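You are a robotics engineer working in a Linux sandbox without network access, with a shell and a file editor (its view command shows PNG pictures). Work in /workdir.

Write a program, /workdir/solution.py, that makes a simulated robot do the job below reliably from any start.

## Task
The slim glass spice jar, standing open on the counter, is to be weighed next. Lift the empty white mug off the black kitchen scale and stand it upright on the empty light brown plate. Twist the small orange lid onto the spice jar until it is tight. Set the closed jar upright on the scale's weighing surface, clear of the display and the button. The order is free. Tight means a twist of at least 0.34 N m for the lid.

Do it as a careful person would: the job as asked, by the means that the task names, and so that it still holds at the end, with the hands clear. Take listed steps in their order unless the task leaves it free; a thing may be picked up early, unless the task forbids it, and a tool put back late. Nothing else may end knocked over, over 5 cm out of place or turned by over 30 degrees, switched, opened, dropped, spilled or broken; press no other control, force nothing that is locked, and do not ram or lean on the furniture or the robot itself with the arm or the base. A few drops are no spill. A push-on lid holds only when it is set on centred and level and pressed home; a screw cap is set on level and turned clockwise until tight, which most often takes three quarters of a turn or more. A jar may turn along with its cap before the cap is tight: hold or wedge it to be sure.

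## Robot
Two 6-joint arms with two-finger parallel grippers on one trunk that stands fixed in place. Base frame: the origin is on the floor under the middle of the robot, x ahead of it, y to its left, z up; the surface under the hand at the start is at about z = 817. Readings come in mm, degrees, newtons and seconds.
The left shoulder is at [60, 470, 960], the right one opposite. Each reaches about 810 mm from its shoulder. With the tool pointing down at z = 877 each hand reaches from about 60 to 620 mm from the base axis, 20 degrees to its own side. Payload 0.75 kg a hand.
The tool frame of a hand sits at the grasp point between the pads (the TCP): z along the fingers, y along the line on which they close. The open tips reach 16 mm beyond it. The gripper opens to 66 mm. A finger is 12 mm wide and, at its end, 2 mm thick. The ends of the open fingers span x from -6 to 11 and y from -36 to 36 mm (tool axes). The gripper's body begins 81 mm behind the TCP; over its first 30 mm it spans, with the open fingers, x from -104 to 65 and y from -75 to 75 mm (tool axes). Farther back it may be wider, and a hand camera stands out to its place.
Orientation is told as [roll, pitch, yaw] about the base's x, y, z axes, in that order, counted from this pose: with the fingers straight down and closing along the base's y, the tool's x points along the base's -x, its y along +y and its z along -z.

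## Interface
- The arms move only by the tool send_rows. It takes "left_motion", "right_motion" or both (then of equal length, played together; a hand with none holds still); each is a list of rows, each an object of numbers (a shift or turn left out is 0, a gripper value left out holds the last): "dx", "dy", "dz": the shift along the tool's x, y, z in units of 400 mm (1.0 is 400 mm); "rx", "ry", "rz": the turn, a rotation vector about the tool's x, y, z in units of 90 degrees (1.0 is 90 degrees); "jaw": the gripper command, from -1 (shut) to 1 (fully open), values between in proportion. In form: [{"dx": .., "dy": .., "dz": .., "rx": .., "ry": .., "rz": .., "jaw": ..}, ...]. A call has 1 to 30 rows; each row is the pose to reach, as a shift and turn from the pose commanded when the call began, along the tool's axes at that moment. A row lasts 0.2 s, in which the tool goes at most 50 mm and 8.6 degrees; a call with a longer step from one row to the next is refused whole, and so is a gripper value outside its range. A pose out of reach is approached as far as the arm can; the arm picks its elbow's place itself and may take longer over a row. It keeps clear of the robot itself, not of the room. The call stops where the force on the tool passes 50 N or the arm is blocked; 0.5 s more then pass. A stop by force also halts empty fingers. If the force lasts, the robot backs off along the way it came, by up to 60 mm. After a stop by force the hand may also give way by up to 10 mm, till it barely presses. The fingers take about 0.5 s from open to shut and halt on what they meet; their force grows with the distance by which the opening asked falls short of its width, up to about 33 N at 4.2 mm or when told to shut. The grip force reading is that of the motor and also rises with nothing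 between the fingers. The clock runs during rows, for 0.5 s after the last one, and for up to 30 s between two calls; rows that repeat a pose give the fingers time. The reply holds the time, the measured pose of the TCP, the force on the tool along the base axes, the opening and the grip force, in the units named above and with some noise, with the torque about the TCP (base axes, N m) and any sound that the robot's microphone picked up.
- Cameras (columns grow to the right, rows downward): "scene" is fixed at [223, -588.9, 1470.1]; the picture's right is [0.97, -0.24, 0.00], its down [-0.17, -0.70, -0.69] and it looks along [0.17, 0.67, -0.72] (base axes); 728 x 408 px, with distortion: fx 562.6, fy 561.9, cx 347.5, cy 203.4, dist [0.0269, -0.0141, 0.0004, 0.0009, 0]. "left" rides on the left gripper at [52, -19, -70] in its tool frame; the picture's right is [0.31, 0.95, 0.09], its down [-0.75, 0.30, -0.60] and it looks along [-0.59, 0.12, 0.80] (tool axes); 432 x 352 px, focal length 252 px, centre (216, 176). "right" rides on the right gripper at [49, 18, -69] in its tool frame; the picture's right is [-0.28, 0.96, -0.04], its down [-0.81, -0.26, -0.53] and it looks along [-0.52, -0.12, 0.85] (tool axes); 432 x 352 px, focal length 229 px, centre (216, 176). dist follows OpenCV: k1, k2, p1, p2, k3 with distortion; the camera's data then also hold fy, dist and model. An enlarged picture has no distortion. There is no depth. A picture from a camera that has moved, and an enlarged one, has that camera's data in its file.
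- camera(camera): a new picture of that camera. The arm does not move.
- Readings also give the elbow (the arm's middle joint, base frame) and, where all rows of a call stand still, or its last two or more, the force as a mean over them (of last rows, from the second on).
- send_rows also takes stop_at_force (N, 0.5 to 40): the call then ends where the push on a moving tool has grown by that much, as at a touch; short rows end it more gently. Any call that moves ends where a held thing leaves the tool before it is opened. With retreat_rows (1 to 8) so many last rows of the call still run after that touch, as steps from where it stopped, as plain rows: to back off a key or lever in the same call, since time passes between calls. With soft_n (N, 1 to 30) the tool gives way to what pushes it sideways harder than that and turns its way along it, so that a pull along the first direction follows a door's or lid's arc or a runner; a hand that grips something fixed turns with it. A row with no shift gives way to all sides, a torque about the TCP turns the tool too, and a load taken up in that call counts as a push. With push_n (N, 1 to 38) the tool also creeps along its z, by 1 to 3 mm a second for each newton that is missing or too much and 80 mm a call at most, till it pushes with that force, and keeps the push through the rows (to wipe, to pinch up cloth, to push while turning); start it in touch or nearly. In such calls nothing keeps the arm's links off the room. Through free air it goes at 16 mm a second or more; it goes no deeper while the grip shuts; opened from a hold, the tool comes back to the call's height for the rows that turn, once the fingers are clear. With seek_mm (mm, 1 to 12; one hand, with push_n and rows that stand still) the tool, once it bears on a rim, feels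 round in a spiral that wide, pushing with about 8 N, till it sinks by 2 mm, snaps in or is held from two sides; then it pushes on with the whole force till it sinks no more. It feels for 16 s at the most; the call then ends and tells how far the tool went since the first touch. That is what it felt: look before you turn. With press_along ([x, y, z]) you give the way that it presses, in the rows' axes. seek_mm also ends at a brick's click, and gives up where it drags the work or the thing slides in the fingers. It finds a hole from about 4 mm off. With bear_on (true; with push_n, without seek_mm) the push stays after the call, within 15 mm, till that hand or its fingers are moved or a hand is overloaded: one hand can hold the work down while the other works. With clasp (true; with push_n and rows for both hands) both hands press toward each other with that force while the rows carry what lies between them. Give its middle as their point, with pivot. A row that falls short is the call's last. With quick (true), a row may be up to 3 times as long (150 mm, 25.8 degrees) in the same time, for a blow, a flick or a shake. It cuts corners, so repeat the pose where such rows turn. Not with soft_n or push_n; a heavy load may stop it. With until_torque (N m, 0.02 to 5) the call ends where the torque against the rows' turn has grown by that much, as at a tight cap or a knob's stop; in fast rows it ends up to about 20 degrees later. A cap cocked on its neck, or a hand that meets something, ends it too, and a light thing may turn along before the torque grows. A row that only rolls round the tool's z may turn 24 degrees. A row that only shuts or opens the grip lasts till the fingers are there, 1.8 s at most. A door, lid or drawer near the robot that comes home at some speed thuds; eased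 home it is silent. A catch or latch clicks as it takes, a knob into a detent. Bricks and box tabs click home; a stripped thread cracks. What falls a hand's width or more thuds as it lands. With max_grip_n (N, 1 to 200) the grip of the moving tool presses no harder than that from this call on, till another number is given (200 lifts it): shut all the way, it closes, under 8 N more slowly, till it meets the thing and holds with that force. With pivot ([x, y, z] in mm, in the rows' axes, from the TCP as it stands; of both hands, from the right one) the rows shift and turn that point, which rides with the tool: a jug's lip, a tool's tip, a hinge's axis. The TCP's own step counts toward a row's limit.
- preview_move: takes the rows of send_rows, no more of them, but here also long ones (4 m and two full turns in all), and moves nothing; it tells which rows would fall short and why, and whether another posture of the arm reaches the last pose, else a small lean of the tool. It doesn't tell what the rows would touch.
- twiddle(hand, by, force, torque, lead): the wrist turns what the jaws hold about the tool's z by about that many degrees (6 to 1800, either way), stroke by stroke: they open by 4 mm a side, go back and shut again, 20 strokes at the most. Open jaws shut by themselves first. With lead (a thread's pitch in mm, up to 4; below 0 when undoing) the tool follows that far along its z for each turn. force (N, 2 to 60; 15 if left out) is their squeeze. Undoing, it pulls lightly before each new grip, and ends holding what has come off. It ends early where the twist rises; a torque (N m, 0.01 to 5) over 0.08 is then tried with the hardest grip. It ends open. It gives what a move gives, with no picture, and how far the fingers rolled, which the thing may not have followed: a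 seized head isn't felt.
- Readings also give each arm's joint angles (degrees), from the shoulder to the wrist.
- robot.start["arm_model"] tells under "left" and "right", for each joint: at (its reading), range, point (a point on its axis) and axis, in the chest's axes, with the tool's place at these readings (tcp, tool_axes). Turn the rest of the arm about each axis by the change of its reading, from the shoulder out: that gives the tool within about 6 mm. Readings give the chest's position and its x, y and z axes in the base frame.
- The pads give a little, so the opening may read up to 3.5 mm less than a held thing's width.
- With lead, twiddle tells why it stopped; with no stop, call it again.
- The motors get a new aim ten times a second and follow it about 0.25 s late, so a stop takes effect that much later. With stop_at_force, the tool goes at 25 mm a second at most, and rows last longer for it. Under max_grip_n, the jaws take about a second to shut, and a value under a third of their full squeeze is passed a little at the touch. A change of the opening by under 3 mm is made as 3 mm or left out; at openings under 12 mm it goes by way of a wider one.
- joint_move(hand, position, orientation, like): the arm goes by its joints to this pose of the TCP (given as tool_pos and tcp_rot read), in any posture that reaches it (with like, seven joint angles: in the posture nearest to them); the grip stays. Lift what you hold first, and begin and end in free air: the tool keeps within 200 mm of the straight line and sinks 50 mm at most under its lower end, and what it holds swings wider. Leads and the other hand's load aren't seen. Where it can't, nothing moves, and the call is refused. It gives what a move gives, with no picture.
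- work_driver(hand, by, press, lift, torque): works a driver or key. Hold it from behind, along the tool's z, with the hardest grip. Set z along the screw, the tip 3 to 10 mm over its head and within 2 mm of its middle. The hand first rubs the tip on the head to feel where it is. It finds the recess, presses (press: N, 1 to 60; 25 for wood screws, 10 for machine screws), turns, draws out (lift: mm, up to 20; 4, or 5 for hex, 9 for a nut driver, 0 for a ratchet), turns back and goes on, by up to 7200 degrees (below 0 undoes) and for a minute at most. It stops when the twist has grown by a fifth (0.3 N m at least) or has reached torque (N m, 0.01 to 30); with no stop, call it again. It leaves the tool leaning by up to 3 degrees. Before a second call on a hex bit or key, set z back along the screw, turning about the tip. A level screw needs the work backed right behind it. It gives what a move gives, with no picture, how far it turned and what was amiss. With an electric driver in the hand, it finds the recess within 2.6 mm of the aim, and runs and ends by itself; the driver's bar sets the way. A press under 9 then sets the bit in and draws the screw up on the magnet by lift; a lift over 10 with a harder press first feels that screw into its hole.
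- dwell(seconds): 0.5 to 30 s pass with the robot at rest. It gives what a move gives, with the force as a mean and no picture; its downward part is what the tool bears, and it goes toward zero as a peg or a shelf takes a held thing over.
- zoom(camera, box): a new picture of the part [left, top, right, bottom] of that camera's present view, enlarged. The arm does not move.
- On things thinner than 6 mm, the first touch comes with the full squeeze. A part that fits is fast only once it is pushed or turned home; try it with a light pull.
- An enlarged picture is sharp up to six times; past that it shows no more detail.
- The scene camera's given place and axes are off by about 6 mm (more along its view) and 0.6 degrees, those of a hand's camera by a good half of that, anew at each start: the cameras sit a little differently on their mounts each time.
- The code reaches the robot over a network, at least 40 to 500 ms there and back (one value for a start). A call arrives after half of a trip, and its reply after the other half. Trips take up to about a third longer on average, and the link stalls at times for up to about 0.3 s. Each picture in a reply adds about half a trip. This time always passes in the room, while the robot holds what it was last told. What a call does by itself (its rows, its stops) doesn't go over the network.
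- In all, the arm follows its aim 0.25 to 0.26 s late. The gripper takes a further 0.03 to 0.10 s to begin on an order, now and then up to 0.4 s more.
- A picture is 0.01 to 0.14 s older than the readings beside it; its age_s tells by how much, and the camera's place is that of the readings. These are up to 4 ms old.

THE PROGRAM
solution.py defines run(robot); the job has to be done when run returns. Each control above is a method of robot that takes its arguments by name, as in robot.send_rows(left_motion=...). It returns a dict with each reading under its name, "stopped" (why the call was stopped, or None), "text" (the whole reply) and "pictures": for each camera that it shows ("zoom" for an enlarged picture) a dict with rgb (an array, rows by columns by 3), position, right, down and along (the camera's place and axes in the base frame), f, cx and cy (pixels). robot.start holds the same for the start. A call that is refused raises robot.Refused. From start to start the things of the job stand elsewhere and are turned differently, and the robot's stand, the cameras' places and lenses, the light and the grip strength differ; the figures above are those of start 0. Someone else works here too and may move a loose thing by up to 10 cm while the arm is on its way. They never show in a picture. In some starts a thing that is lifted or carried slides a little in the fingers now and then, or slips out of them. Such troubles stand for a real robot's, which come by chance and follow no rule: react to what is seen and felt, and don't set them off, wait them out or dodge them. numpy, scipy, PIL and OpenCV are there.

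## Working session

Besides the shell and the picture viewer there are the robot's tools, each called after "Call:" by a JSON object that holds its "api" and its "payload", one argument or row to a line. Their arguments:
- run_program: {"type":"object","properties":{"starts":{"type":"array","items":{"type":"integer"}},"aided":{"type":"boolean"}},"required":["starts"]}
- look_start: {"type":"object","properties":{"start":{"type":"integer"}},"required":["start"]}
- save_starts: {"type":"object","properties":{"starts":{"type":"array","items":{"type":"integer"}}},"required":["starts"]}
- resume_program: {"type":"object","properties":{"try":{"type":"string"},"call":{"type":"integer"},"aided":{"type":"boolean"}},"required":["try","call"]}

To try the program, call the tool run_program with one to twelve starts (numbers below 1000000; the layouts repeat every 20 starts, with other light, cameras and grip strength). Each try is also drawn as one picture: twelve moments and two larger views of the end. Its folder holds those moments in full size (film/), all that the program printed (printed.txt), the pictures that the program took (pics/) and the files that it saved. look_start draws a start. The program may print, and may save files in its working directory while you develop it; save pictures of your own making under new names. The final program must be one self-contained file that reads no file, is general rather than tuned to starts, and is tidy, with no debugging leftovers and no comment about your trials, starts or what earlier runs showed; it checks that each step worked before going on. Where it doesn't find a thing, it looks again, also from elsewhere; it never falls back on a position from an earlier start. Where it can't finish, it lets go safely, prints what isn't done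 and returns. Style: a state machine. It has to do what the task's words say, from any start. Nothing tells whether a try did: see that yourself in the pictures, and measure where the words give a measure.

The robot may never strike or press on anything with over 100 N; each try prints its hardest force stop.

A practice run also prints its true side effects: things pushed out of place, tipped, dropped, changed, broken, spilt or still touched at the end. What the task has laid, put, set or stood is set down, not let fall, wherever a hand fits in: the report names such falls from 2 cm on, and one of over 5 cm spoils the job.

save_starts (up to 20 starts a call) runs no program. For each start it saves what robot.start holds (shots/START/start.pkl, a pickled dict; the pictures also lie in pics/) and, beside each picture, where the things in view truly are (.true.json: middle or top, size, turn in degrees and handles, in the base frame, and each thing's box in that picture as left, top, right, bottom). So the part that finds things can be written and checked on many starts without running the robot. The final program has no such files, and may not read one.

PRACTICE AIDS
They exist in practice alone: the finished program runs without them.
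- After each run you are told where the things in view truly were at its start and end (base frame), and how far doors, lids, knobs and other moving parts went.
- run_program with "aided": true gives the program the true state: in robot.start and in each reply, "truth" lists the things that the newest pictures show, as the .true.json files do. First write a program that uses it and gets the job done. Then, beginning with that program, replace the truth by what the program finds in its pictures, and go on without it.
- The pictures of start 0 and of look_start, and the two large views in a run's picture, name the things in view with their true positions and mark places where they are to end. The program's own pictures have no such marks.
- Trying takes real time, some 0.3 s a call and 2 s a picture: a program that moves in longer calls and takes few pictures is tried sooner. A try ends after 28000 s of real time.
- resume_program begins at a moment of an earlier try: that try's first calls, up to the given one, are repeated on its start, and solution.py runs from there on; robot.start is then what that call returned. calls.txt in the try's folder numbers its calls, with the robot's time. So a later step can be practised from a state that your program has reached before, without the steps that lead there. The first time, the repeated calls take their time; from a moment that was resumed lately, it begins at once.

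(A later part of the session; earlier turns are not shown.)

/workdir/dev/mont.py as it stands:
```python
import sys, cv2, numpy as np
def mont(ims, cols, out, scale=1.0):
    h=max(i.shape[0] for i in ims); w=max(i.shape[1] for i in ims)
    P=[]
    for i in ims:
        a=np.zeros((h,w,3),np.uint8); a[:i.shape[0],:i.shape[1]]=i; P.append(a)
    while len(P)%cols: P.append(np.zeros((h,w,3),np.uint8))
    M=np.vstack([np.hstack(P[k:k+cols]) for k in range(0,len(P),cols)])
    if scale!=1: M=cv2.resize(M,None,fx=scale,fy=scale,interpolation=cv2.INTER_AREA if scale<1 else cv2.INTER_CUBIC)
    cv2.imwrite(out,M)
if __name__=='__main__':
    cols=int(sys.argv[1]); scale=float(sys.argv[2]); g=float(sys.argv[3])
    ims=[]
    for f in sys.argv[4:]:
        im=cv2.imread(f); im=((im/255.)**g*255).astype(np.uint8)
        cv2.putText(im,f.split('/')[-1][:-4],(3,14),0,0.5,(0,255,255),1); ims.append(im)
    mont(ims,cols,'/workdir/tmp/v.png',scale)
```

```bash
cd /workdir && cat > dev/inh.py <<'E'
# in-hand timeline (read tool frame): python dev/inh.py run start [all]
import sys,pickle,numpy as np
from scipy.spatial.transform import Rotation as R
np.set_printoptions(precision=0, suppress=True, linewidth=200)
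run=sys.argv[1]
K={'mug':'enamel mug','jar':'spice jar','lid':'lid'}
for s in sys.argv[2].split(','):
  L=pickle.load(open(f'/workdir/runs/{run}_start{s}/log.pkl','rb')); print('--',run,s)
  last={}
  for i,(n,kw,r) in enumerate(L):
    if n!='send_rows': continue
    T={t['name']:t for t in r.get('truth') or [] if 'centre' in t and not(t['name']=='enamel mug' and t['centre'][0]>565 and t['centre'][1]<-125)}
    for sd in('left','right'):
        if r[sd+'_grasp_force']<4: last.pop(sd,None); continue
        p=np.array(r[sd+'_tool_pos']); M=R.from_euler('xyz',r[sd+'_tcp_rot'],degrees=True).as_matrix()@np.diag([-1,1,-1.])
        if sd in last: nm=last[sd][0]
        else:
            c=[(np.linalg.norm(np.array(T[k]['centre'])-p)-(40 if k=='enamel mug' else 0),k) for k in K.values() if k in T]
            if not c: continue
            nm=min(c)[1]
        if nm not in T: continue
        t=T[nm]; rel=(np.array(t['centre'])-p)@M
        if sd not in last or np.linalg.norm(rel-last[sd][1])>3 or abs(t['tilt']-last[sd][2])>2 or len(sys.argv)>3:
            print(i,'t%.0f'%r['t'],sd[0],nm[-3:],'rows',len(list(kw.values())[0]),'tcp',p,'d(base)',M@(rel-last[sd][1]) if sd in last else 'grip','tilt',t['tilt'],'foot',t['foot_top_z'][0],'w',r[sd+'_grip_width'],[k+':'+str(r[k]) for k in r if 'sound' in k or 'hear' in k] or '',r['stopped'] or '')
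            last[sd]=(nm,rel,t['tilt'])
E
python3 dev/inh.py 015 23,26,29,32,34,35 | cut -c1-200; python3 dev/inh.py 014 20,23,35 | cut -c1-200
```

```text
-- 015 23
25 t53 l mug rows 1 tcp [409. -86. 914.] d(base) grip tilt 1 foot 844.0 w 3.8  
28 t60 l mug rows 15 tcp [501. 181. 935.] d(base) [  2. -10. -29.] tilt 16 foot 819.0 w 4.1  
30 t62 l mug rows 2 tcp [503. 181. 922.] d(base) [4. 5. 5.] tilt 9 foot 821.0 w 4.5  
31 t63 l mug rows 1 tcp [502. 182. 912.] d(base) [3. 5. 7.] tilt 1 foot 827.0 w 5.2  
62 t109 l mug rows 1 tcp [519. 168. 896.] d(base) grip tilt 0 foot 827.0 w 2.7  
63 t111 l mug rows 5 tcp [518. 169. 927.] d(base) [ -3.  -3. -18.] tilt 7 foot 831.0 w 3.4  
66 t116 l mug rows 2 tcp [598. 314. 914.] d(base) [1. 3. 3.] tilt 4 foot 823.0 w 3.5  
68 t118 l mug rows 1 tcp [598. 309. 909.] d(base) [2. 4. 5.] tilt 1 foot 827.0 w 3.9  
-- 015 26
25 t47 l mug rows 1 tcp [418.  50. 906.] d(base) grip tilt 0 foot 840.0 w 3.6  
30 t54 l mug rows 12 tcp [461. 265. 926.] d(base) [3. 4. 0.] tilt 0 foot 860.0 w 3.6  
80 t120 r lid rows 1 tcp [ 531. -106.  841.] d(base) grip tilt 0 foot 822.0 w 38.0  
103 t146 l jar rows 1 tcp [360. -74. 883.] d(base) grip tilt 0 foot 822.0 w 42.2  
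126 t168 r lid rows 1 tcp [352. -80. 931.] d(base) grip tilt 0 foot 911.0 w 38.0  
147 t193 r lid rows 1 tcp [352. -80. 930.] d(base) grip tilt 0 foot 911.0 w 37.3  
167 t216 r lid rows 1 tcp [352. -80. 929.] d(base) grip tilt 0 foot 910.0 w 37.3  
190 t243 r lid rows 1 tcp [353. -79. 929.] d(base) grip tilt 1 foot 909.0 w 38.0  
220 t276 r lid rows 1 tcp [353. -78. 925.] d(base) grip tilt 0 foot 909.0 w 37.6  
249 t308 r lid rows 1 tcp [353. -79. 929.] d(base) grip tilt 0 foot 908.0 w 37.6  
274 t340 l jar rows 9 tcp [446.  75. 918.] d(base) [ 1.  3. -1.] tilt 1 foot 856.0 w 42.2  
-- 015 29
31 t55 l mug rows 1 tcp [349. -26. 912.] d(base) grip tilt 0 foot 840.0 w 3.8  
33 t60 l mug rows 15 tcp [338. 266. 926.] d(base) [-3. -5. -2.] tilt 5 foot 848.0 w 3.8  
65 t100 r lid rows 1 tcp [ 543. -135.  847.] d(base) grip tilt 0 foot 823.0 w 37.8  
76 t116 l jar rows 1 tcp [ 371. -150.  883.] d(base) grip tilt 0 foot 822.0 w 40.9  
79 t122 r lid rows 13 tcp [ 367. -148.  975.] d(base) [ 2.  4. -1.] tilt 1 foot 951.0 w 37.8  
117 t160 r lid rows 1 tcp [ 391. -144.  933.] d(base) grip tilt 0 foot 911.0 w 37.4  
129 t175 r lid rows 2 tcp [ 390. -142.  932.] d(base) [-3.  1.  0.] tilt 1 foot 910.0 w 37.4  
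138 t187 r lid rows 1 tcp [ 391. -144.  933.] d(base) grip tilt 0 foot 910.0 w 38.1  
149 t200 r lid rows 2 tcp [ 392. -144.  932.] d(base) [-3.  1.  1.] tilt 1 foot 909.0 w 38.1  
159 t214 r lid rows 1 tcp [ 391. -144.  931.] d(base) grip tilt 0 foot 910.0 w 37.8  
170 t228 r lid rows 2 tcp [ 390. -143.  930.] d(base) [-3.  1. -0.] tilt 0 foot 909.0 w 37.8  
186 t248 r lid rows 1 tcp [ 392. -144.  930.] d(base) grip tilt 1 foot 909.0 w 37.1  
197 t262 r lid rows 2 tcp [ 393. -142.  930.] d(base) [-3.  0.  1.] tilt 1 foot 908.0 w 37.1  
206 t275 r lid rows 1 tcp [ 390. -144.  931.] d(base) grip tilt 1 foot 908.0 w 38.1  
229 t308 l jar rows 8 tcp [420.   0. 907.] d(base) [-0.  0.  4.] tilt 0 foot 850.0 w 40.9  
-- 015 32
31 t50 l mug rows 1 tcp [341.  -4. 908.] d(base) grip tilt 0 foot 834.0 w 2.6  
34 t56 l mug rows 16 tcp [327. 305. 921.] d(base) [-2. -1. -2.] tilt 4 foot 841.0 w 2.4  
65 t90 r lid rows 1 tcp [522. -93. 836.] d(base) grip tilt 0 foot 816.0 w 37.7  
83 t110 r lid rows 1 tcp [522. -93. 846.] d(base) [ 1.  0. -0.] tilt 3 foot 826.0 w 37.7  
113 t150 r lid rows 1 tcp [522. -91. 836.] d(base) grip tilt 0 foot 816.0 w 37.9  
131 t171 l jar rows 1 tcp [400. -64. 866.] d(base) grip tilt 0 foot 816.0 w 41.3  
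134 t178 r lid rows 20 tcp [385. -83. 966.] d(base) [ 0.  9. -3.] tilt 2 foot 945.0 w 37.7  
147 t190 r lid rows 1 tcp [410. -72. 948.] d(base) [-1. -2. -3.] tilt 1 foot 924.0 w 37.9  
164 t207 r lid rows 1 tcp [405. -75. 925.] d(base) grip tilt 1 foot 905.0 w 37.7  
172 t216 r lid rows 2 tcp [403. -74. 926.] d(base) [-3.  1. -0.] tilt 1 foot 906.0 w 37.7  
181 t225 r lid rows 1 tcp [404. -73. 928.] d(base) [-3. -0. -0.] tilt 1 foot 908.0 w 37.7  
187 t234 r lid rows 1 tcp [405. -74. 925.] d(base) grip tilt 1 foot 904.0 w 37.9  
195 t242 r lid rows 2 tcp [404. -72. 924.] d(base) [-3. -0. -1.] tilt 2 foot 904.0 w 37.9  
213 t263 r lid rows 1 tcp [405. -75. 924.] d(base) grip tilt 1 foot 904.0 w 38.2  
221 t272 r lid rows 2 tcp [403. -75. 926.] d(base) [-3.  0. -0.] tilt 1 foot 905.0 w 38.2  
230 t282 r lid rows 1 tcp [403. -74. 927.] d(base) [-3. -0.  0.] tilt 1 foot 906.0 w 38.2  
234 t289 r lid rows 1 tcp [405. -75. 923.] d(base) grip tilt 1 foot 903.0 w 37.9  
243 t299 r lid rows 2 tcp [404. -75. 923.] d(base) [-3. -0.  0.] tilt 2 foot 902.0 w 37.9  
249 t306 r lid rows 2 tcp [404. -75. 924.] d(base) [-3. -0.  0.] tilt 2 foot 903.0 w 37.9  
255 t314 r lid rows 1 tcp [405. -76. 921.] d(base) grip tilt 1 foot 902.0 w 37.4  
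261 t320 r lid rows 2 tcp [404. -75. 921.] d(base) [-3. -1. -0.] tilt 2 foot 902.0 w 37.4  
277 t342 l lid rows 1 tcp [399. -68. 901.] d(base) grip tilt 4 foot 911.0 w 41.3  
278 t345 l lid rows 7 tcp [410.  63. 900.] d(base) [ 4. -2. -1.] tilt 10 foot 906.0 w 41.3  
280 t346 l lid rows 1 tcp [405.  62. 898.] d(base) [0. 0. 1.] tilt 7 foot 906.0 w 41.3  
320 t394 r lid rows 1 tcp [416.  37. 893.] d(base) grip tilt 0 foot 903.0 w 41.3  
323 t399 r lid rows 5 tcp [372. -29. 930.] d(base) [  2.   4. -38.] tilt 0 foot 902.0 w 37.7  
327 t404 r lid rows 3 tcp [411.  28. 952.] d(base) [-1. -1.  0.] tilt 4 foot 922.0 w 37.7  
328 t406 r lid rows 5 tcp [418.  42. 929.] d(base) [0. 0. 0.] tilt 1 foot 902.0 w 37.7  
333 t411 r lid rows 1 tcp [409.  27. 945.] d(base) [0. 0. 1.] tilt 4 foot 916.0 w 37.7  
334 t412 r lid rows 4 tcp [417.  38. 929.] d(base) [-0. -0. -1.] tilt 1 foot 902.0 w 37.7  
-- 015 34
30 t62 l mug rows 1 tcp [312. -56. 917.] d(base) grip tilt 0 foot 849.0 w 3.7  
70 t131 r lid rows 1 tcp [ 444. -251.  850.] d(base) grip tilt 0 foot 829.0 w 37.4  
85 t154 l jar rows 1 tcp [ 276. -181.  893.] d(base) grip tilt 0 foot 831.0 w 42.0  
87 t156 r lid rows 4 tcp [ 444. -254.  977.] d(base) [-1.  3. -0.] tilt 1 foot 957.0 w 37.3  
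88 t159 r lid rows 7 tcp [ 260. -180.  976.] d(base) [-3. -2.  1.] tilt 2 foot 956.0 w 37.3  
113 t188 l jar rows 2 tcp [ 279. -179.  892.] d(base) [-0.  0. -1.] tilt 3 foot 829.0 w 42.0  
113 t188 r lid rows 2 tcp [ 286. -176.  938.] d(base) [ 2. -3. -1.] tilt 3 foot 917.0 w 37.3  
121 t199 r lid rows 2 tcp [ 290. -176.  937.] d(base) [ 2. -2.  1.] tilt 5 foot 916.0 w 37.3  
128 t209 r lid rows 1 tcp [ 282. -181.  940.] d(base) grip tilt 5 foot 917.0 w 37.6  
136 t220 r lid rows 2 tcp [ 280. -180.  945.] d(base) [ 1. -3.  1.] tilt 5 foot 923.0 w 37.6  
143 t230 r lid rows 2 tcp [ 282. -178.  946.] d(base) [ 0. -3. -0.] tilt 5 foot 923.0 w 37.6  
149 t239 r lid rows 1 tcp [ 282. -182.  938.] d(base) grip tilt 4 foot 924.0 w 37.9  
156 t248 r lid rows 2 tcp [ 283. -181.  945.] d(base) [ 1. -3.  0.] tilt 3 foot 931.0 w 37.9  
164 t260 r lid rows 2 tcp [ 285. -179.  945.] d(base) [ 1. -3.  1.] tilt 4 foot 931.0 w 37.9  
171 t270 r lid rows 1 tcp [ 283. -182.  939.] d(base) grip tilt 3 foot 930.0 w 37.7  
187 t296 l jar rows 1 tcp [399. -46. 913.] d(base) [0. 3. 1.] tilt 1 foot 851.0 w 42.1  
-- 015 35
28 t55 l mug rows 1 tcp [450. -41. 918.] d(base) grip tilt 1 foot 847.0 w 4.4  
32 t62 l mug rows 13 tcp [494. 208. 937.] d(base) [  0.  -4. -23.] tilt 11 foot 830.0 w 5.1  
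35 t66 l mug rows 1 tcp [499. 211. 921.] d(base) [0. 1. 3.] tilt 7 foot 824.0 w 5.1  
37 t68 l mug rows 1 tcp [497. 209. 919.] d(base) [3. 2. 3.] tilt 5 foot 826.0 w 5.5  
72 t118 l mug rows 1 tcp [508. 196. 895.] d(base) grip tilt 0 foot 829.0 w 3.7  
81 t131 l mug rows 1 tcp [532. 338. 905.] d(base) [-2.  2. -1.] tilt 1 foot 838.0 w 3.3  
113 t182 r lid rows 1 tcp [ 445. -190.  851.] d(base) grip tilt 0 foot 829.0 w 37.6  
139 t215 l jar rows 1 tcp [ 354. -132.  883.] d(base) grip tilt 0 foot 829.0 w 42.0  
151 t228 r lid rows 1 tcp [ 348. -147.  955.] d(base) [-1.  2. -1.] tilt 3 foot 932.0 w 37.6  
272 t359 r lid rows 1 tcp [ 349. -147.  939.] d(base) grip tilt 1 foot 917.0 w 37.8  
294 t389 r lid rows 1 tcp [ 347. -146.  939.] d(base) grip tilt 0 foot 918.0 w 38.1  
315 t417 r lid rows 1 tcp [ 347. -146.  937.] d(base) grip tilt 0 foot 917.0 w 37.4  
339 t449 r lid rows 1 tcp [ 347. -146.  936.] d(base) grip tilt 1 foot 925.0 w 37.4  
360 t481 l jar rows 10 tcp [485.  -6. 915.] d(base) [-0.  0. -3.] tilt 0 foot 858.0 w 41.8  
-- 014 20
26 t59 l mug rows 1 tcp [433. -23. 906.] d(base) grip tilt 1 foot 834.0 w 4.0  
56 t105 r lid rows 1 tcp [ 495. -240.  835.] d(base) grip tilt 0 foot 817.0 w 38.1  
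67 t123 l jar rows 1 tcp [ 362. -170.  867.] d(base) grip tilt 0 foot 817.0 w 41.6  
74 t131 r lid rows 1 tcp [ 376. -169.  939.] d(base) [-1.  2. -0.] tilt 3 foot 919.0 w 38.1  
94 t154 r lid rows 3 tcp [ 378. -169.  924.] d(base) [-1. -1. -1.] tilt 0 foot 905.0 w 38.1  
108 t175 r lid rows 1 tcp [ 378. -170.  927.] d(base) grip tilt 0 foot 905.0 w 37.6  
114 t184 r lid rows 3 tcp [ 380. -169.  927.] d(base) [-3.  2. -0.] tilt 1 foot 905.0 w 37.6  
123 t197 r lid rows 1 tcp [ 377. -169.  925.] d(base) grip tilt 0 foot 904.0 w 37.8  
129 t207 r lid rows 3 tcp [ 378. -168.  925.] d(base) [-3.  0. -1.] tilt 1 foot 903.0 w 37.8  
146 t230 r lid rows 1 tcp [ 379. -170.  926.] d(base) grip tilt 0 foot 903.0 w 38.1  
153 t240 r lid rows 3 tcp [ 381. -169.  925.] d(base) [-3.  1.  1.] tilt 0 foot 902.0 w 38.1  
164 t255 r lid rows 1 tcp [ 377. -169.  924.] d(base) grip tilt 0 foot 903.0 w 37.6  
-- 014 23
25 t54 l mug rows 1 tcp [409. -85. 918.] d(base) grip tilt 1 foot 844.0 w 3.8  
29 t61 l mug rows 15 tcp [495. 181. 942.] d(base) [2. 2. 2.] tilt 2 foot 867.0 w 3.6  
-- 014 35
26 t54 l mug rows 1 tcp [450. -41. 916.] d(base) grip tilt 1 foot 846.0 w 5.1  
```

```bash
cd /workdir && cat > dev/tt.py <<'E'
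# truth timeline: python dev/tt.py run start name[,name] from to
import sys,pickle,numpy as np
np.set_printoptions(precision=0, suppress=True, linewidth=200)
run,s,names=sys.argv[1:4]; a,b=int(sys.argv[4]),int(sys.argv[5])
K={'plate':'plate','scale':'kitchen scale','mug':'enamel mug','jar':'spice jar','lid':'lid'}
L=pickle.load(open(f'/workdir/runs/{run}_start{s}/log.pkl','rb'))
f=lambda v:' '.join('%.0f'%x for x in v)
for i,(n,kw,r) in enumerate(L):
    if not a<=i<=b: continue
    if n!='send_rows': print(i,n,kw.get('camera')); continue
    sd='left' if 'left_motion' in kw else 'right'
    extra=[l for l in r['text'].split('\n') if l.split(':')[0] not in r or 'ound' in l]
    o=[i,'t%.1f'%r['t'],sd[0]+str(len(kw[sd+'_motion'])),f(r[sd+'_tool_pos']),'F',f(r[sd+'_ft_force']),'w',r[sd+'_grip_width'],r[sd+'_grasp_force'],r['stopped'] or '',*extra]
    for t in r.get('truth') or []:
        if 'centre' in t and t['name'] in [K[x] for x in names.split(',')] and not(t['name']=='enamel mug' and t['centre'][0]>565 and t['centre'][1]<-125):
            o+=['|',t['name'][-3:],f(t['centre']),'f%d'%t['foot_top_z'][0],'ti',t['tilt'],'y%d'%t['yaw']]
    print(*o)
E
python3 dev/tt.py 015 32 jar,scale 274 282;  python3 dev/tt.py 015 32 jar 319 336; python3 dev/tt.py 015 23 mug 61 66; cat runs/015_start32/printed.txt
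```

```text
274 t339.4 r1 255 -346 1034 F 10 7 3 w 66.0 0.2  | jar 405 -71 869 f819 ti 2 y-35 | ale 404 56 825 f816 ti 0 y-82
275 zoom scene
276 t341.6 l4 399 -67 888 F 4 -14 -8 w 41.8 0.0  | jar 404 -70 880 f829 ti 2 y-36 | ale 404 56 825 f816 ti 0 y-82
277 t342.5 l1 399 -68 901 F 10 -34 -8 w 41.3 32.0  | jar 405 -72 877 f825 ti 4 y-38 | ale 404 56 825 f816 ti 0 y-82
278 t344.7 l7 410 63 900 F 6 -20 -8 w 41.3 32.0  | jar 417 52 876 f821 ti 10 y-37 | ale 396 149 826 f817 ti 0 y-82
279 camera left
280 t346.0 l1 405 62 898 F -4 13 3 w 41.3 32.1  | jar 412 52 873 f820 ti 7 y-37 | ale 396 152 825 f816 ti 0 y-82
281 t346.9 l1 405 62 897 F 0 -5 4 w 41.3 32.6  | jar 412 53 872 f819 ti 7 y-37 | ale 396 153 825 f816 ti 0 y-82
282 t347.9 l1 405 64 894 F -0 -3 5 w 41.3 32.5  | jar 413 54 870 f817 ti 7 y-37 | ale 395 154 825 f816 ti 0 y-82
319 t392.1 r1 416 37 893 F -8 -10 -7 w 66.0 0.0  | jar 415 43 866 f816 ti 0 y-39
320 t393.8 r1 416 37 893 F -9 -13 -2 w 41.3 33.3  | jar 413 43 867 f817 ti 0 y-38
321 t395.5 r5 413 33 925 F -1 -1 -10 w 41.3 32.8  | jar 411 39 899 f849 ti 0 y-39
322 t396.4 r1 412 34 931 F 5 7 -6 w 41.3 32.7  | jar 410 40 905 f855 ti 0 y-38
323 t398.7 r5 372 -29 930 F 14 19 -0 w 37.7 32.7  | jar 371 -18 867 f816 ti 0 y-49
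324 t400.0 r3 378 -21 930 F 8 11 26 w 37.7 32.7  | jar 377 -10 867 f816 ti 0 y-50
325 t401.4 r1 378 -21 929 F -4 -6 -1 w 37.7 32.4 stopped in row 1 (right hand): the force on the tool passed its limit at 50 N (the readings are from after the stop); the commanded pose is now the measured one | jar 378 -10 866 f816 ti 0 y-50
326 t402.5 r1 377 -21 947 F -1 0 -10 w 37.7 32.9  | jar 377 -11 885 f834 ti 0 y-50
327 t403.8 r3 411 28 952 F -18 -26 -7 w 37.7 32.8  | jar 408 34 888 f837 ti 4 y-50
328 t405.6 r5 418 42 929 F 12 16 23 w 37.7 32.7  | jar 417 52 867 f816 ti 1 y-49
329 t406.5 r1 418 41 929 F 18 24 40 w 37.7 32.3  | jar 417 52 866 f816 ti 0 y-49
330 t407.5 r1 419 42 929 F -20 -27 21 w 37.7 32.6  | jar 417 52 867 f816 ti 0 y-50
331 t408.7 r1 419 42 929 F 12 18 7 w 37.7 32.6 stopped in row 1 (right hand): the force on the tool passed its limit at 50 N (the readings are from after the stop); the commanded pose is now the measured one | jar 418 52 866 f816 ti 0 y-50
332 t409.9 r1 418 42 947 F -12 -16 -6 w 37.7 32.6  | jar 417 52 885 f835 ti 0 y-50
333 t410.8 r1 409 27 945 F 21 29 2 w 37.7 32.6  | jar 406 33 882 f831 ti 4 y-50
334 t412.3 r4 417 38 929 F -11 -14 13 w 37.7 32.8  | jar 415 47 867 f816 ti 1 y-50
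335 t413.3 r1 420 41 929 F -0 -3 29 w 37.7 32.4  | jar 418 52 866 f816 ti 0 y-50
336 t414.2 r1 420 42 929 F -20 -31 22 w 37.7 33.1  | jar 419 53 867 f816 ti 0 y-50
61 t107.8 l4 519 168 898 F 3 -1 6 w 30.0 0.0  | mug 541 217 867 f827 ti 0 y74
62 t109.1 l1 519 168 896 F -7 5 5 w 2.7 32.8  | mug 539 215 867 f827 ti 0 y74
63 t111.0 l5 518 169 927 F 1 0 -10 w 3.4 32.3  | mug 534 213 879 f831 ti 7 y74
64 t112.1 l1 519 170 932 F 0 -1 -9 w 3.4 32.9  | mug 535 214 885 f837 ti 7 y75
65 t114.8 l9 595 307 930 F -23 5 -5 w 3.4 33.2  | mug 612 351 880 f830 ti 9 y74
66 t116.2 l2 598 314 914 F 6 -3 8 w 3.5 32.8  | mug 616 361 869 f823 ti 4 y75
solution.py:491: RuntimeWarning: invalid value encountered in divide
  scores[part] = match / ((field[..., 2] + 0.3) * weights).sum(1)
solution.py:427: RuntimeWarning: invalid value encountered in scalar divide
  self.shown = self.weights.sum() / weights.sum()
hold_jar: the left arm cannot reach [400. -65. 873.]
shift_jar: the right arm was stopped: stopped in row 1 (right hand): the force on the tool passed its limit at 50 N (the readings are from after the stop); the commanded pose is now the measured one
recover: the right arm was stopped: stopped in row 1 (right hand): the force on the tool passed its limit at 50 N (the readings are from after the stop); the commanded pose is now the measured one
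give_up: the right arm was stopped: stopped in row 1 (right hand): the force on the tool passed its limit at 50 N (the readings are from after the stop); the commanded pose is now the measured one
Not done: set the jar on the scale
```

```bash
cd /workdir && ls runs/014_start23/*h.jpg runs/014_start20/*h.jpg runs/015_start*/*h.jpg | tr '\n' ' '; for s in 23 26 29 32 34 35; do grep -A1 "== take_mug" runs/015_start$s/show.txt | sed -n 2p; done; grep "held jar" runs/015*/show.txt
```

```text
runs/014_start20/v029h.jpg runs/014_start20/v033h.jpg runs/014_start20/v058h.jpg runs/014_start20/v070h.jpg runs/014_start23/v028h.jpg runs/014_start23/v032h.jpg runs/015_start26/v085h.jpg runs/015_start26/v107h.jpg runs/015_start26/v275h.jpg runs/015_start29/v067h.jpg runs/015_start29/v080h.jpg runs/015_start29/v095h.jpg runs/015_start29/v230h.jpg runs/015_start32/v069h.jpg runs/015_start32/v116h.jpg runs/015_start32/v135h.jpg runs/015_start32/v279h.jpg runs/015_start34/v073h.jpg runs/015_start34/v089h.jpg runs/015_start34/v185h.jpg runs/015_start35/v116h.jpg runs/015_start35/v143h.jpg runs/015_start35/v166h.jpg runs/015_start35/v177h.jpg runs/015_start35/v196h.jpg runs/015_start35/v212h.jpg runs/015_start35/v227h.jpg runs/015_start35/v240h.jpg runs/015_start35/v361h.jpg 29   look scene NO-plate
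31   look scene scale64 NO-plate
34   look scene plate75 scale72
35   look scene plate74
34   look scene plate76 scale73
33   look scene scale72 NO-plate
runs/015_start26/show.txt:275   held jar True q0.70 sh0.84 [-2.2  0.6  0.4] lean [-0.2  0.6]
runs/015_start29/show.txt:230   held jar True q0.67 sh0.59 [ 0.1 -2.   0.3] lean [-0.   0.1]
runs/015_start32/show.txt:279   held jar True q0.36 sh0.65 [ 6.9  3.5 -3.8] lean [-2.9  1.4]
runs/015_start34/show.txt:185   held jar True q0.65 sh0.61 [-0.4  0.6  2.5] lean [0.7 3. ]
runs/015_start35/show.txt:361   held jar True q0.58 sh0.77 [0.8 1.  1. ] lean [ 0.2 -0.5]
```

```bash
cd /workdir && python3 dev/mont.py 4 0.85 0.8 runs/014_start20/v029h.jpg runs/014_start23/v032h.jpg runs/015_start26/v275h.jpg runs/015_start32/v279h.jpg runs/015_start29/v230h.jpg runs/015_start35/v361h.jpg runs/015_start35/v166h.jpg runs/015_start34/v089h.jpg; cp tmp/v.png tmp/v1.png; python3 dev/mont.py 3 0.6 0.8 runs/015_start23/v029s.jpg runs/015_start26/v031s.jpg runs/015_start29/v034s.jpg runs/015_start32/v035s.jpg runs/015_start34/v034s.jpg runs/015_start35/v033s.jpg
```

```text
(no output)
```

View /workdir/tmp/v1.png

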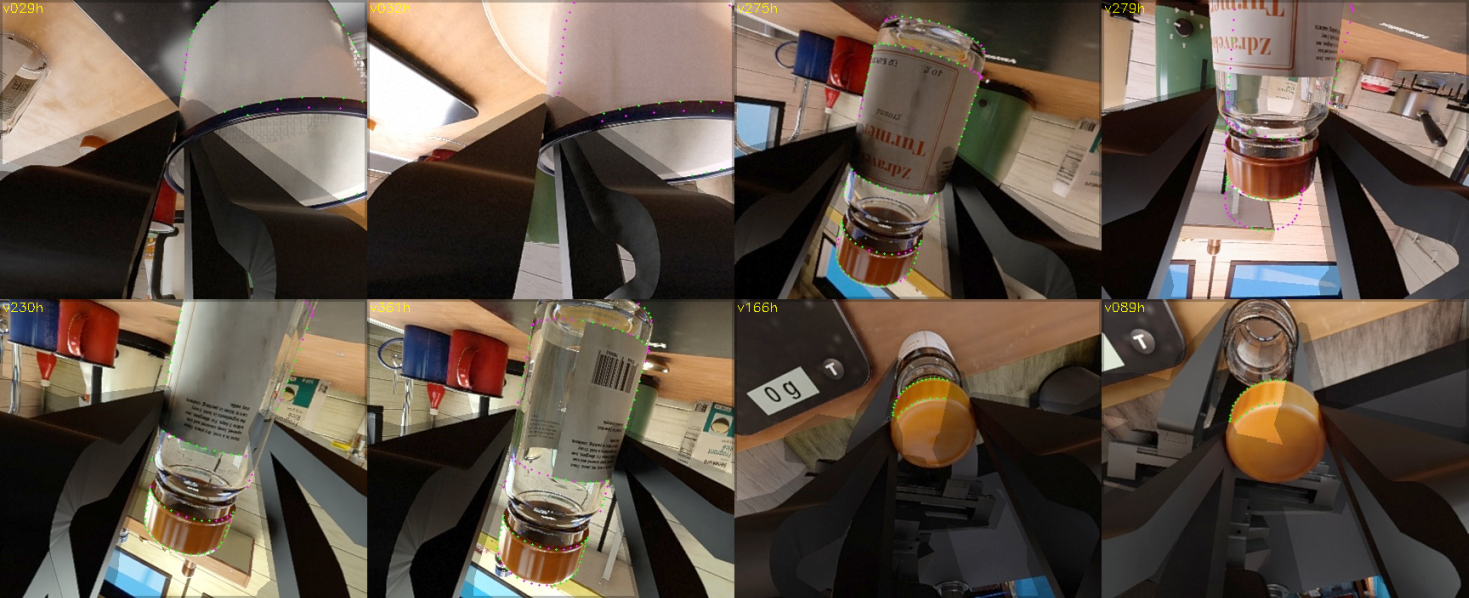

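View /workdir/tmp/v.png

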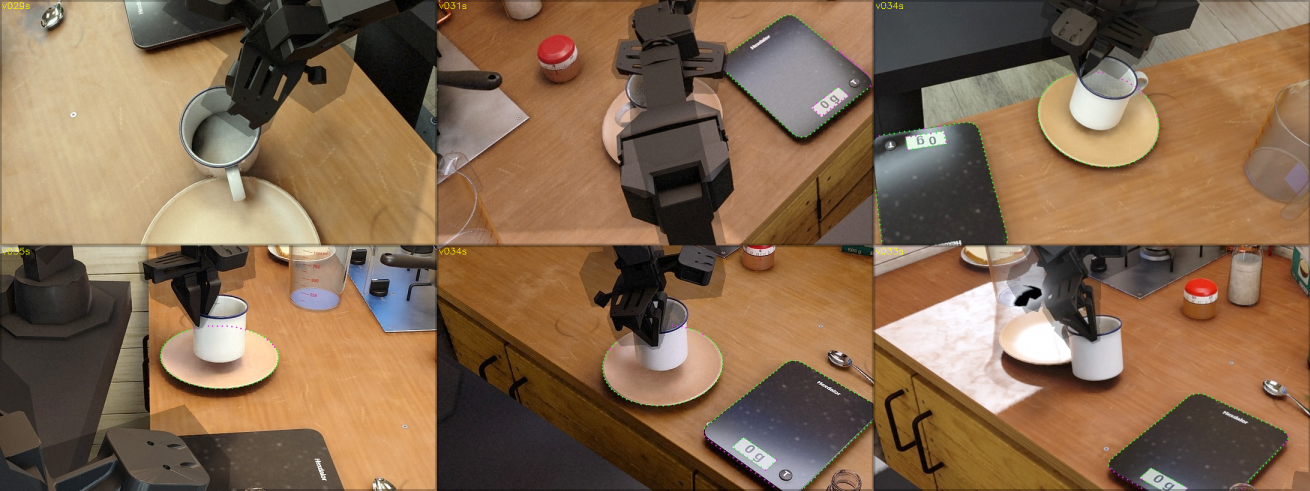

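```bash
cd /workdir && sed -n '/== take_lid/,/== seat_lid/p' runs/015_start35/show.txt | cut -c1-190 | head -44; sed -n '/== hold_jar/,/== tighten/p' runs/015_start34/show.txt | cut -c1-190
```

```text
116 == take_lid t185 m[ 4.5  2.1 -1.6] j[ 2.   1.8 -1.1]
118   look left scale71 NO-jar
119   look scene scale58 jar55
122   look left scale61 NO-jar
123   look scene scale56 jar54
126   look left NO-jar
127   look scene jar54
139   grip left 42.0 32.8
140   look left
140 == hold_jar t215 m[ 4.3  2.  -2. ] j[ 1.9  0.8 -1.5]
143   held lid True q0.95 sh0.27 [-0.2  0.3 -1.1] lean [ 1.2 -0.7]
144   look right jar46
156 hover w 42.0 37.6 Rz 127.4 lid-jar [  0.   0. 105.] tilt 2 0 rel 52 jyaw 120
162   lower True 13.4/4 11.8/7 10.8/10 10.8/18 10.8/15
163 seated w 42.0 37.6 Rz 121.6 lid-jar [ 2.  1. 99.] tilt 2 0 rel 52 jyaw 120
166   held lid True q0.91 sh0.33 [ 0.8 -0.4  2.4] lean [-0.6  0.8]
169 hover w 42.0 37.6 Rz 125.3 lid-jar [  1.   0. 104.] tilt 1 0 rel 52 jyaw 120
173   lower True 13.2/18 13.2/20 13.3/4
174 seated w 42.0 37.6 Rz 121.7 lid-jar [  3.   1. 100.] tilt 1 0 rel 52 jyaw 120
177   held lid True q0.88 sh0.35 [-0.1  0.  -0.5] lean [-0.1 -0.1]
187 hover w 42.0 37.4 Rz 125.7 lid-jar [  1.   2. 103.] tilt 2 0 rel 49 jyaw 120
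191   lower True 12.9/10 12.9/15 13.1/2
192 seated w 42.0 37.4 Rz 122.0 lid-jar [  3.   3. 100.] tilt 1 0 rel 49 jyaw 120
196   held lid True q0.92 sh0.31 [ 0.6 -0.2  0.1] lean [-0.1  0. ]
202 hover w 42.0 37.4 Rz 126.2 lid-jar [ -2.   3. 104.] tilt 2 0 rel 49 jyaw 120
207   lower True 14.4/7 13.4/15 13.4/18 13.5/1
208 seated w 42.0 37.4 Rz 122.3 lid-jar [ -1.   3. 100.] tilt 1 0 rel 49 jyaw 120
212   held lid True q0.94 sh0.33 [ 0.3 -0.2  1. ] lean [0.3 0.3]
218 hover w 42.0 37.4 Rz 124.5 lid-jar [ -3.   0. 102.] tilt 1 0 rel 49 jyaw 120
222   lower True 14.4/7 14.4/17 14.4/17
223 seated w 42.0 37.4 Rz 122.2 lid-jar [ -2.   3. 100.] tilt 1 0 rel 49 jyaw 120
227   held lid True q0.93 sh0.33 [-0.2  0.1 -0.4] lean [0.1 0.1]
231 hover w 42.0 37.4 Rz 125.4 lid-jar [  0.  -1. 103.] tilt 1 0 rel 49 jyaw 120
235   lower True 14.3/7 13.9/17 13.9/1
236 seated w 42.0 37.4 Rz 122.1 lid-jar [  0.   0. 100.] tilt 1 0 rel 49 jyaw 120
240   held lid True q0.94 sh0.33 [-0.   0.  -0.2] lean [-0.1  0.2]
243 hover w 42.0 37.4 Rz 125.1 lid-jar [  0.  -1. 103.] tilt 1 0 rel 49 jyaw 120
251   lower True 13.4/10 13.4/12 6.1/6 3.6/1 2.0/14 1.9/16 1.9/20
252 seated w 42.0 37.4 Rz 110.3 lid-jar [ 1.  0. 89.] tilt 1 1 rel 49 jyaw 120
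252 == seat_lid t330 m[ 4.4  1.7 -1.9] j[ 3.9  1.3 -1.4]
86 == hold_jar t154 m[-1.2  0.9 -1.1] j[-2.   0.9 -2.6]
89   held lid True q0.93 sh0.28 [ 0.4 -0.   0.8] lean [ 0.4 -0.2]
90   look right jar44
95 hover w 42.0 37.3 Rz 125.0 lid-jar [ -1.   0. 103.] tilt 2 0 rel 249 jyaw -40
106   lower True 14.3/7 12.0/8 9.2/8 6.0/7 2.3/7 1.7/10 0.6/13 -0.3/19 -0.3/20 -0.5/9
107 seated w 42.0 37.3 Rz 107.9 lid-jar [-1.  1. 89.] tilt 1 1 rel 250 jyaw -39
107 == seat_lid t179 m[-1.1 -0.1 -1.2] j[-4.3  0.2 -0.7]
123 stroke w 42.2 37.3 Rz 107.9 7 9 16 14 9 15 18 12 lid-jar [ 3.  2. 88.] tilt 6 5 rel 310 jyaw -38
128   grip right 37.6 32.8
144 stroke w 42.2 37.6 Rz 115.8 18 18 18 19 13 14 15 18 lid-jar [ 4. -2. 87.] tilt 5 5 rel 5 jyaw -40
149   grip right 37.9 33.2
165 stroke w 42.1 37.9 Rz 114.9 4 8 19 13 10 15 5 20 lid-jar [ 3.  1. 87.] tilt 4 4 rel 61 jyaw -39
171   grip right 37.7 33.2
173 tight w 42.1 37.7 Rz 108.6 6 6 6 0 2 4 8 19 13 10 15 5 20 72 lid-jar [ 3.  0. 87.] tilt 3 3 rel 63 jyaw -39
180 == tighten t286 m[-1.1 -0.1 -1.2] j[ -2.3   3.2 -15.7]
```

```bash
cd /workdir && grep -h "seated\|tight \|stroke" runs/014_start20/show.txt runs/015_start{26,29,32}/show.txt | sed 's/w [0-9. ]*Rz//' | cut -c1-150; grep -h "tight \|stroke" runs/015_start35/show.txt| sed 's/w [0-9. ]*Rz//' | cut -c1-150; python3 - <<'E'
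import pickle
for r in ('014_start20','015_start26','015_start29','015_start32','015_start34','015_start35'):
    L=pickle.load(open(f'/workdir/runs/{r}/log.pkl','rb')); T={}
    for n,kw,rep in L:
        for t in rep.get('truth') or []:
            if 'centre' in t: T[t['name']]=t
    print(r,T['spice jar']['foot_top_z'],T['spice jar']['size'],{k:v for k,v in T['lid'].items() if k not in('name','centre','yaw')})
E
```

```text
92 seated  107.5 lid-jar [ 0.  1. 88.] tilt 1 1 rel 249 jyaw -56
101 stroke  106.4 4 10 12 11 16 13 11 9 lid-jar [ 0.  0. 87.] tilt 0 0 rel 308 jyaw -56
117 stroke  110.9 8 4 7 9 6 8 6 4 lid-jar [ 0.  1. 88.] tilt 1 1 rel 8 jyaw -56
132 stroke  108.4 5 11 14 13 7 15 12 10 lid-jar [ 0.  0. 86.] tilt 1 1 rel 67 jyaw -56
155 stroke  108.2 10 5 9 11 5 3 0 12 lid-jar [ 0.  0. 85.] tilt 1 0 rel 126 jyaw -55
170 tight  107.2 10 10 5 9 11 5 3 0 12 13 16 16 16 102 lid-jar [ 0.  0. 85.] tilt 0 0 rel 159 jyaw -55
121 seated  107.4 lid-jar [ 0.  0. 89.] tilt 0 0 rel 78 jyaw -93
142 stroke  120.6 2 6 -3 6 0 6 -3 0 lid-jar [ 1.  0. 99.] tilt 2 0 rel 138 jyaw -93
163 stroke  107.8 10 9 5 2 10 6 6 2 lid-jar [ 0.  0. 88.] tilt 0 0 rel 198 jyaw -93
183 stroke  107.9 13 7 4 5 8 7 11 8 lid-jar [-1.  1. 87.] tilt 1 1 rel 259 jyaw -92
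206 stroke  107.1 6 7 5 5 4 4 3 5 lid-jar [ 0.  0. 87.] tilt 0 0 rel 319 jyaw -92
236 stroke  103.3 2 2 9 3 9 5 4 8 lid-jar [ 0.  1. 86.] tilt 1 1 rel 19 jyaw -92
264 tight  107.0 9 14 14 18 24 24 32 26 32 28 27 30 38 54 lid-jar [ 0.  0. 86.] tilt 1 1 rel 48 jyaw -93
92 seated  122.0 lid-jar [ -1.   1. 100.] tilt 1 0 rel 223 jyaw -2
112 seated  110.6 lid-jar [ 0.  0. 89.] tilt 1 1 rel 223 jyaw -2
133 stroke  109.1 6 3 11 2 9 6 3 6 lid-jar [-1. -1. 88.] tilt 1 1 rel 281 jyaw -3
154 stroke  108.6 3 13 5 15 9 10 13 12 lid-jar [-1.  0. 87.] tilt 1 1 rel 340 jyaw -3
175 stroke  107.0 6 7 5 0 3 4 8 9 lid-jar [-1.  0. 87.] tilt 1 1 rel 39 jyaw -3
202 stroke  106.2 10 2 9 8 3 6 4 4 lid-jar [-1.  0. 86.] tilt 1 1 rel 99 jyaw -3
217 tight  107.2 3 6 4 4 7 5 13 7 14 15 7 16 51 76 lid-jar [ 0.  0. 86.] tilt 1 1 rel 133 jyaw -4
159 seated  112.5 lid-jar [ 0.  0. 89.] tilt 1 1 rel 48 jyaw -31
180 stroke  112.8 3 7 8 6 8 11 11 2 lid-jar [ 0.  0. 88.] tilt 1 1 rel 107 jyaw -31
203 stroke  109.1 5 8 7 11 7 8 12 9 lid-jar [ 1. -2. 87.] tilt 2 2 rel 164 jyaw -32
229 stroke  112.3 8 11 12 12 12 11 6 12 lid-jar [ 1. -1. 87.] tilt 1 1 rel 223 jyaw -32
250 stroke  108.4 4 12 6 8 6 7 5 6 lid-jar [ 1. -1. 86.] tilt 2 2 rel 281 jyaw -33
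267 tight  105.9 7 5 6 5 6 7 8 8 12 12 18 14 16 72 lid-jar [ 1. -1. 85.] tilt 2 2 rel 319 jyaw -34
268 stroke  110.0 11 8 7 10 4 6 10 8 lid-jar [ 2. -1. 88.] tilt 2 2 rel 108 jyaw 120
288 stroke  110.1 9 7 11 12 9 10 8 9 lid-jar [ 0. -1. 87.] tilt 1 1 rel 166 jyaw 120
310 stroke  109.0 8 10 10 5 10 7 5 5 lid-jar [ 0.  0. 86.] tilt 1 1 rel 226 jyaw 121
331 stroke  116.3 10 7 10 8 11 3 13 6 lid-jar [ 0.  1. 86.] tilt 1 1 rel 286 jyaw 121
350 tight  105.4 11 3 13 6 7 11 4 11 10 10 8 14 42 72 lid-jar [ 0.  1. 86.] tilt 1 1 rel 319 jyaw 121
014_start20 [835.0, 935.0] [43.0, 43.0, 100.0] {'size': [39.0, 39.0, 18.0], 'tilt': 0, 'foot_top_z': [920.0, 938.0]}
015_start26 [840.0, 940.0] [43.0, 43.0, 100.0] {'size': [39.0, 39.0, 18.0], 'tilt': 0, 'foot_top_z': [926.0, 944.0]}
015_start29 [840.0, 940.0] [43.0, 43.0, 100.0] {'size': [39.0, 39.0, 18.0], 'tilt': 0, 'foot_top_z': [926.0, 944.0]}
015_start32 [816.0, 917.0] [43.0, 43.0, 100.0] {'size': [39.0, 39.0, 18.0], 'tilt': 0, 'foot_top_z': [902.0, 920.0]}
015_start34 [847.0, 947.0] [43.0, 43.0, 100.0] {'size': [39.0, 39.0, 18.0], 'tilt': 0, 'foot_top_z': [934.0, 952.0]}
015_start35 [847.0, 947.0] [43.0, 43.0, 100.0] {'size': [39.0, 39.0, 18.0], 'tilt': 0, 'foot_top_z': [933.0, 951.0]}
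```

```bash
cd /workdir && for s in 26 29 32 34; do sed -n '/== take_lid/,/== hold_jar/p' runs/015_start$s/show.txt | grep "look left" | tail -4| tr '\n' ';'; echo; done; python3 dev/mont.py 4 0.85 0.8 runs/015_start35/v{118,122,126,140}l.jpg $(for s in 26 32; do sed -n '/== take_lid/,/== hold_jar/p' runs/015_start$s/show.txt | grep "look left" | tail -4 | awk -v s=$s '{printf "runs/015_start%s/v%03dl.jpg ", s, $1}'; done); python3 - <<'E'
import pickle,numpy as np
L=pickle.load(open('/workdir/runs/015_start32/log.pkl','rb'))
m=L[0][2]['arm_model']['left']
for k in('at','range','point','axis'): print(k,np.round(m[k],1).tolist())
print(L[0][2]['arm_model']['right']['range'])
for i in range(70,84):
    if L[i][0]=='send_rows' and 'left_motion' in L[i][1]: print(i,L[i][2]['left_joint angles'],L[i][2]['left_tool_pos'])
E
```

```text
87   look left scale67 jar42;89   look left scale51 jar46;91   look left jar54;104   look left jar60;
69   look left jar49;71   look left jar53;73   look left NO-jar;77   look left;
118   look left scale65 jar46;120   look left scale54 jar56;125   look left scale55 NO-jar;132   look left;
75   look left scale69 jar54;77   look left scale57 jar42;79   look left NO-jar;86   look left;
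at [50.0, 6.9, 0.0, 73.4, 0.0, 100.5, 49.9]
range [[-175.0, 175.0], [-104.0, 70.0], [0.0, 0.0], [2.0, 178.0], [-175.0, 175.0], [-105.0, 126.0], [-175.0, 175.0]]
point [[60.0, 470.0, -48.0], [60.0, 470.0, 0.0], [60.0, 470.0, 0.0], [121.1, 397.2, 290.7], [247.8, 246.2, 324.4], [311.2, 170.7, 341.3], [310.3, 171.7, 236.6]]
axis [[0.0, 0.0, -1.0], [0.8, 0.6, 0.0], [0.0, 0.0, 0.0], [0.8, 0.6, 0.0], [-0.6, 0.8, -0.2], [0.8, 0.6, 0.0], [0.0, -0.0, 1.0]]
[[-175.0, 175.0], [-104.0, 70.0], [0.0, 0.0], [2.0, 178.0], [-175.0, 175.0], [-105.0, 126.0], [-175.0, 175.0]]
70 [78.0, 49.6, 0.0, 33.8, -28.1, 94.0, 84.6] [271.1, -69.4, 967.5]
72 [82.2, 60.8, 0.0, 38.1, -58.1, 86.8, 98.8] [306.6, -83.5, 901.7]
74 [78.4, 64.9, 0.0, 39.9, -68.7, 83.4, 103.5] [359.8, -71.6, 881.8]
```

View /workdir/tmp/v.png

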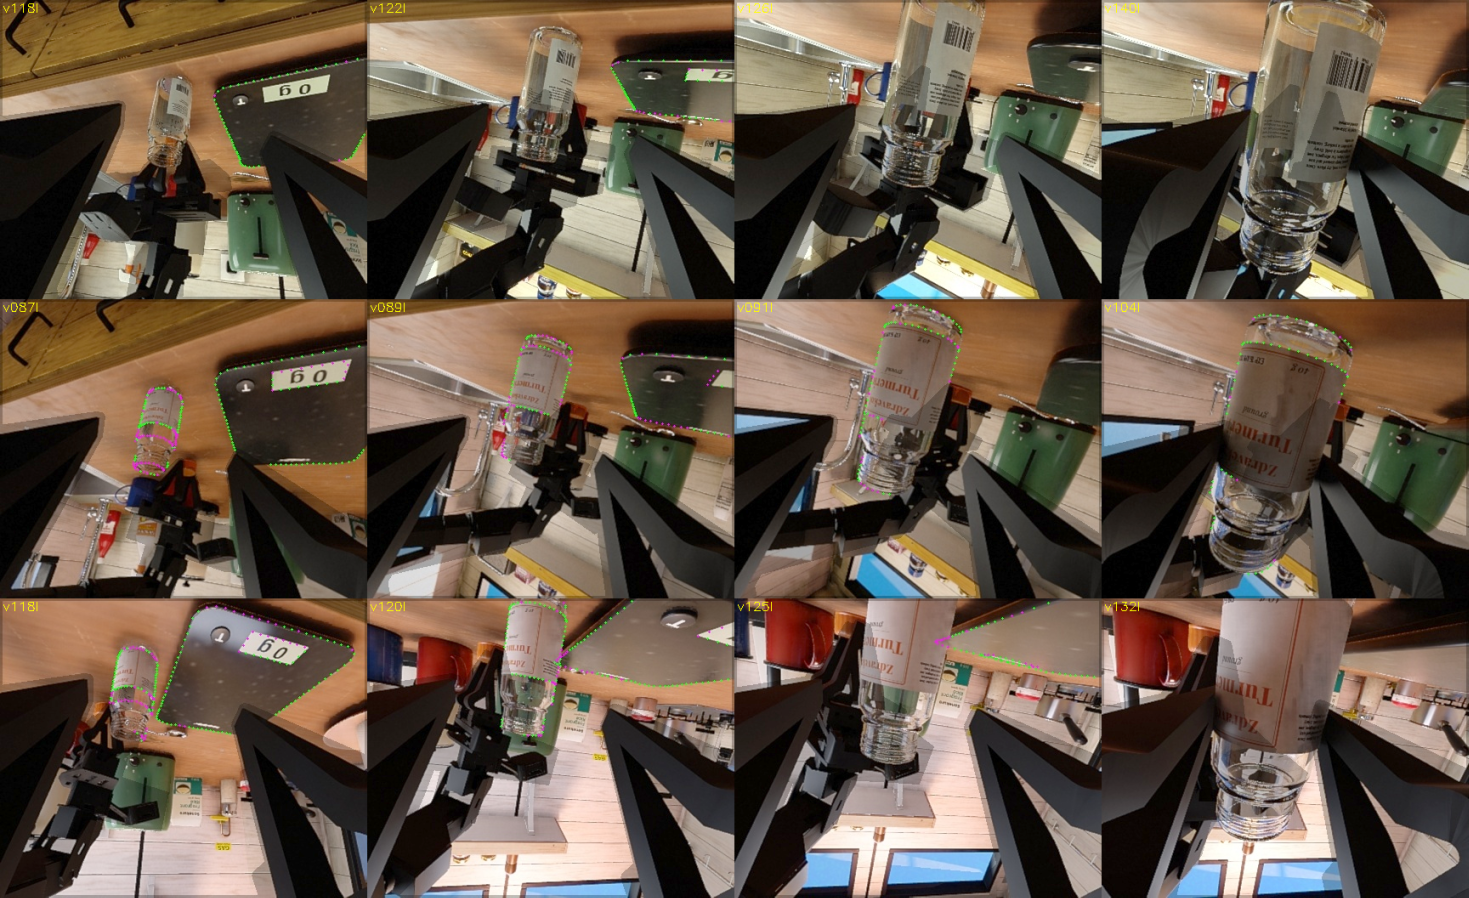

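```bash
cd /workdir && python3 - <<'E'
import pickle,glob,re,collections
C=collections.Counter()
for f in sorted(glob.glob('runs/0*/log.pkl')):
    try: L=pickle.load(open(f,'rb'))
    except Exception as e: continue
    for it in L:
        r=it[2] if len(it)>2 and isinstance(it[2],dict) else {}
        for l in r.get('text','').split('\n'):
            if not re.match(r'(left|right)[_ ](tool_pos|tcp_rot|ft_force|torque|grip_width|grasp_force|joint angles|elbow|joints allow)|t:|chest',l):
                C[re.sub(r'[-\d.]+','#',l)[:230]]+=1
for k,v in C.most_common(): print(v,k)
L=pickle.load(open('runs/015_start32/log.pkl','rb'))
for i in (323,324,325,326,331,332): print(L[i][2]['left_tool_pos'])
E
du -sh runs; df -h . | tail -1
```

```text
728 taken
255 left_mean force: [#, #, #]
255 right_mean force: [#, #, #]
125 # times; it has an f, cx and cy of its own
13 stops so far: #, the hardest at # N
7 fingers rolled: #
7 strokes: #
3 right hand out of reach, approached as far as the arm can: row # (row #: joint # at its end (# is at the shoulder); short by # mm and # degrees)
3 left hand out of reach, approached as far as the arm can: row # (row #: joint # at its end (# is at the shoulder); short by # mm and # degrees)
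3 stopped in row # (right hand): the force on the tool passed its limit at # N (the readings are from after the stop); the commanded pose is now the measured one
2 every row is in reach
2 stopped: the jaws are shut, and hold nothing
1 right hand out of reach, approached as far as the arm can: row # (row #: the arm is stretched; short by # mm and # degrees)
1 stopped: the force on the tool changed by as much as was asked; the commanded pose is now the measured one
1 stopped: the twist at the wrist rose to the torque asked for
1 stopped: the grip shut on nothing
1 stopped in row # (right hand): the force on the tool changed by as much as was asked; the commanded pose now lies on the row's line, as far along as the tool got
1 stopped in row # (right hand): the torque grew by the amount asked; the commanded pose is now the measured one
[258.1, 322.3, 1036.0]
[258.1, 322.3, 1036.0]
[258.1, 322.3, 1035.9]
[258.1, 322.3, 1035.9]
[258.1, 322.3, 1035.9]
[258.1, 322.3, 1035.9]
947M	runs
/dev/vda        252G  2.8G   79G   4% /
```

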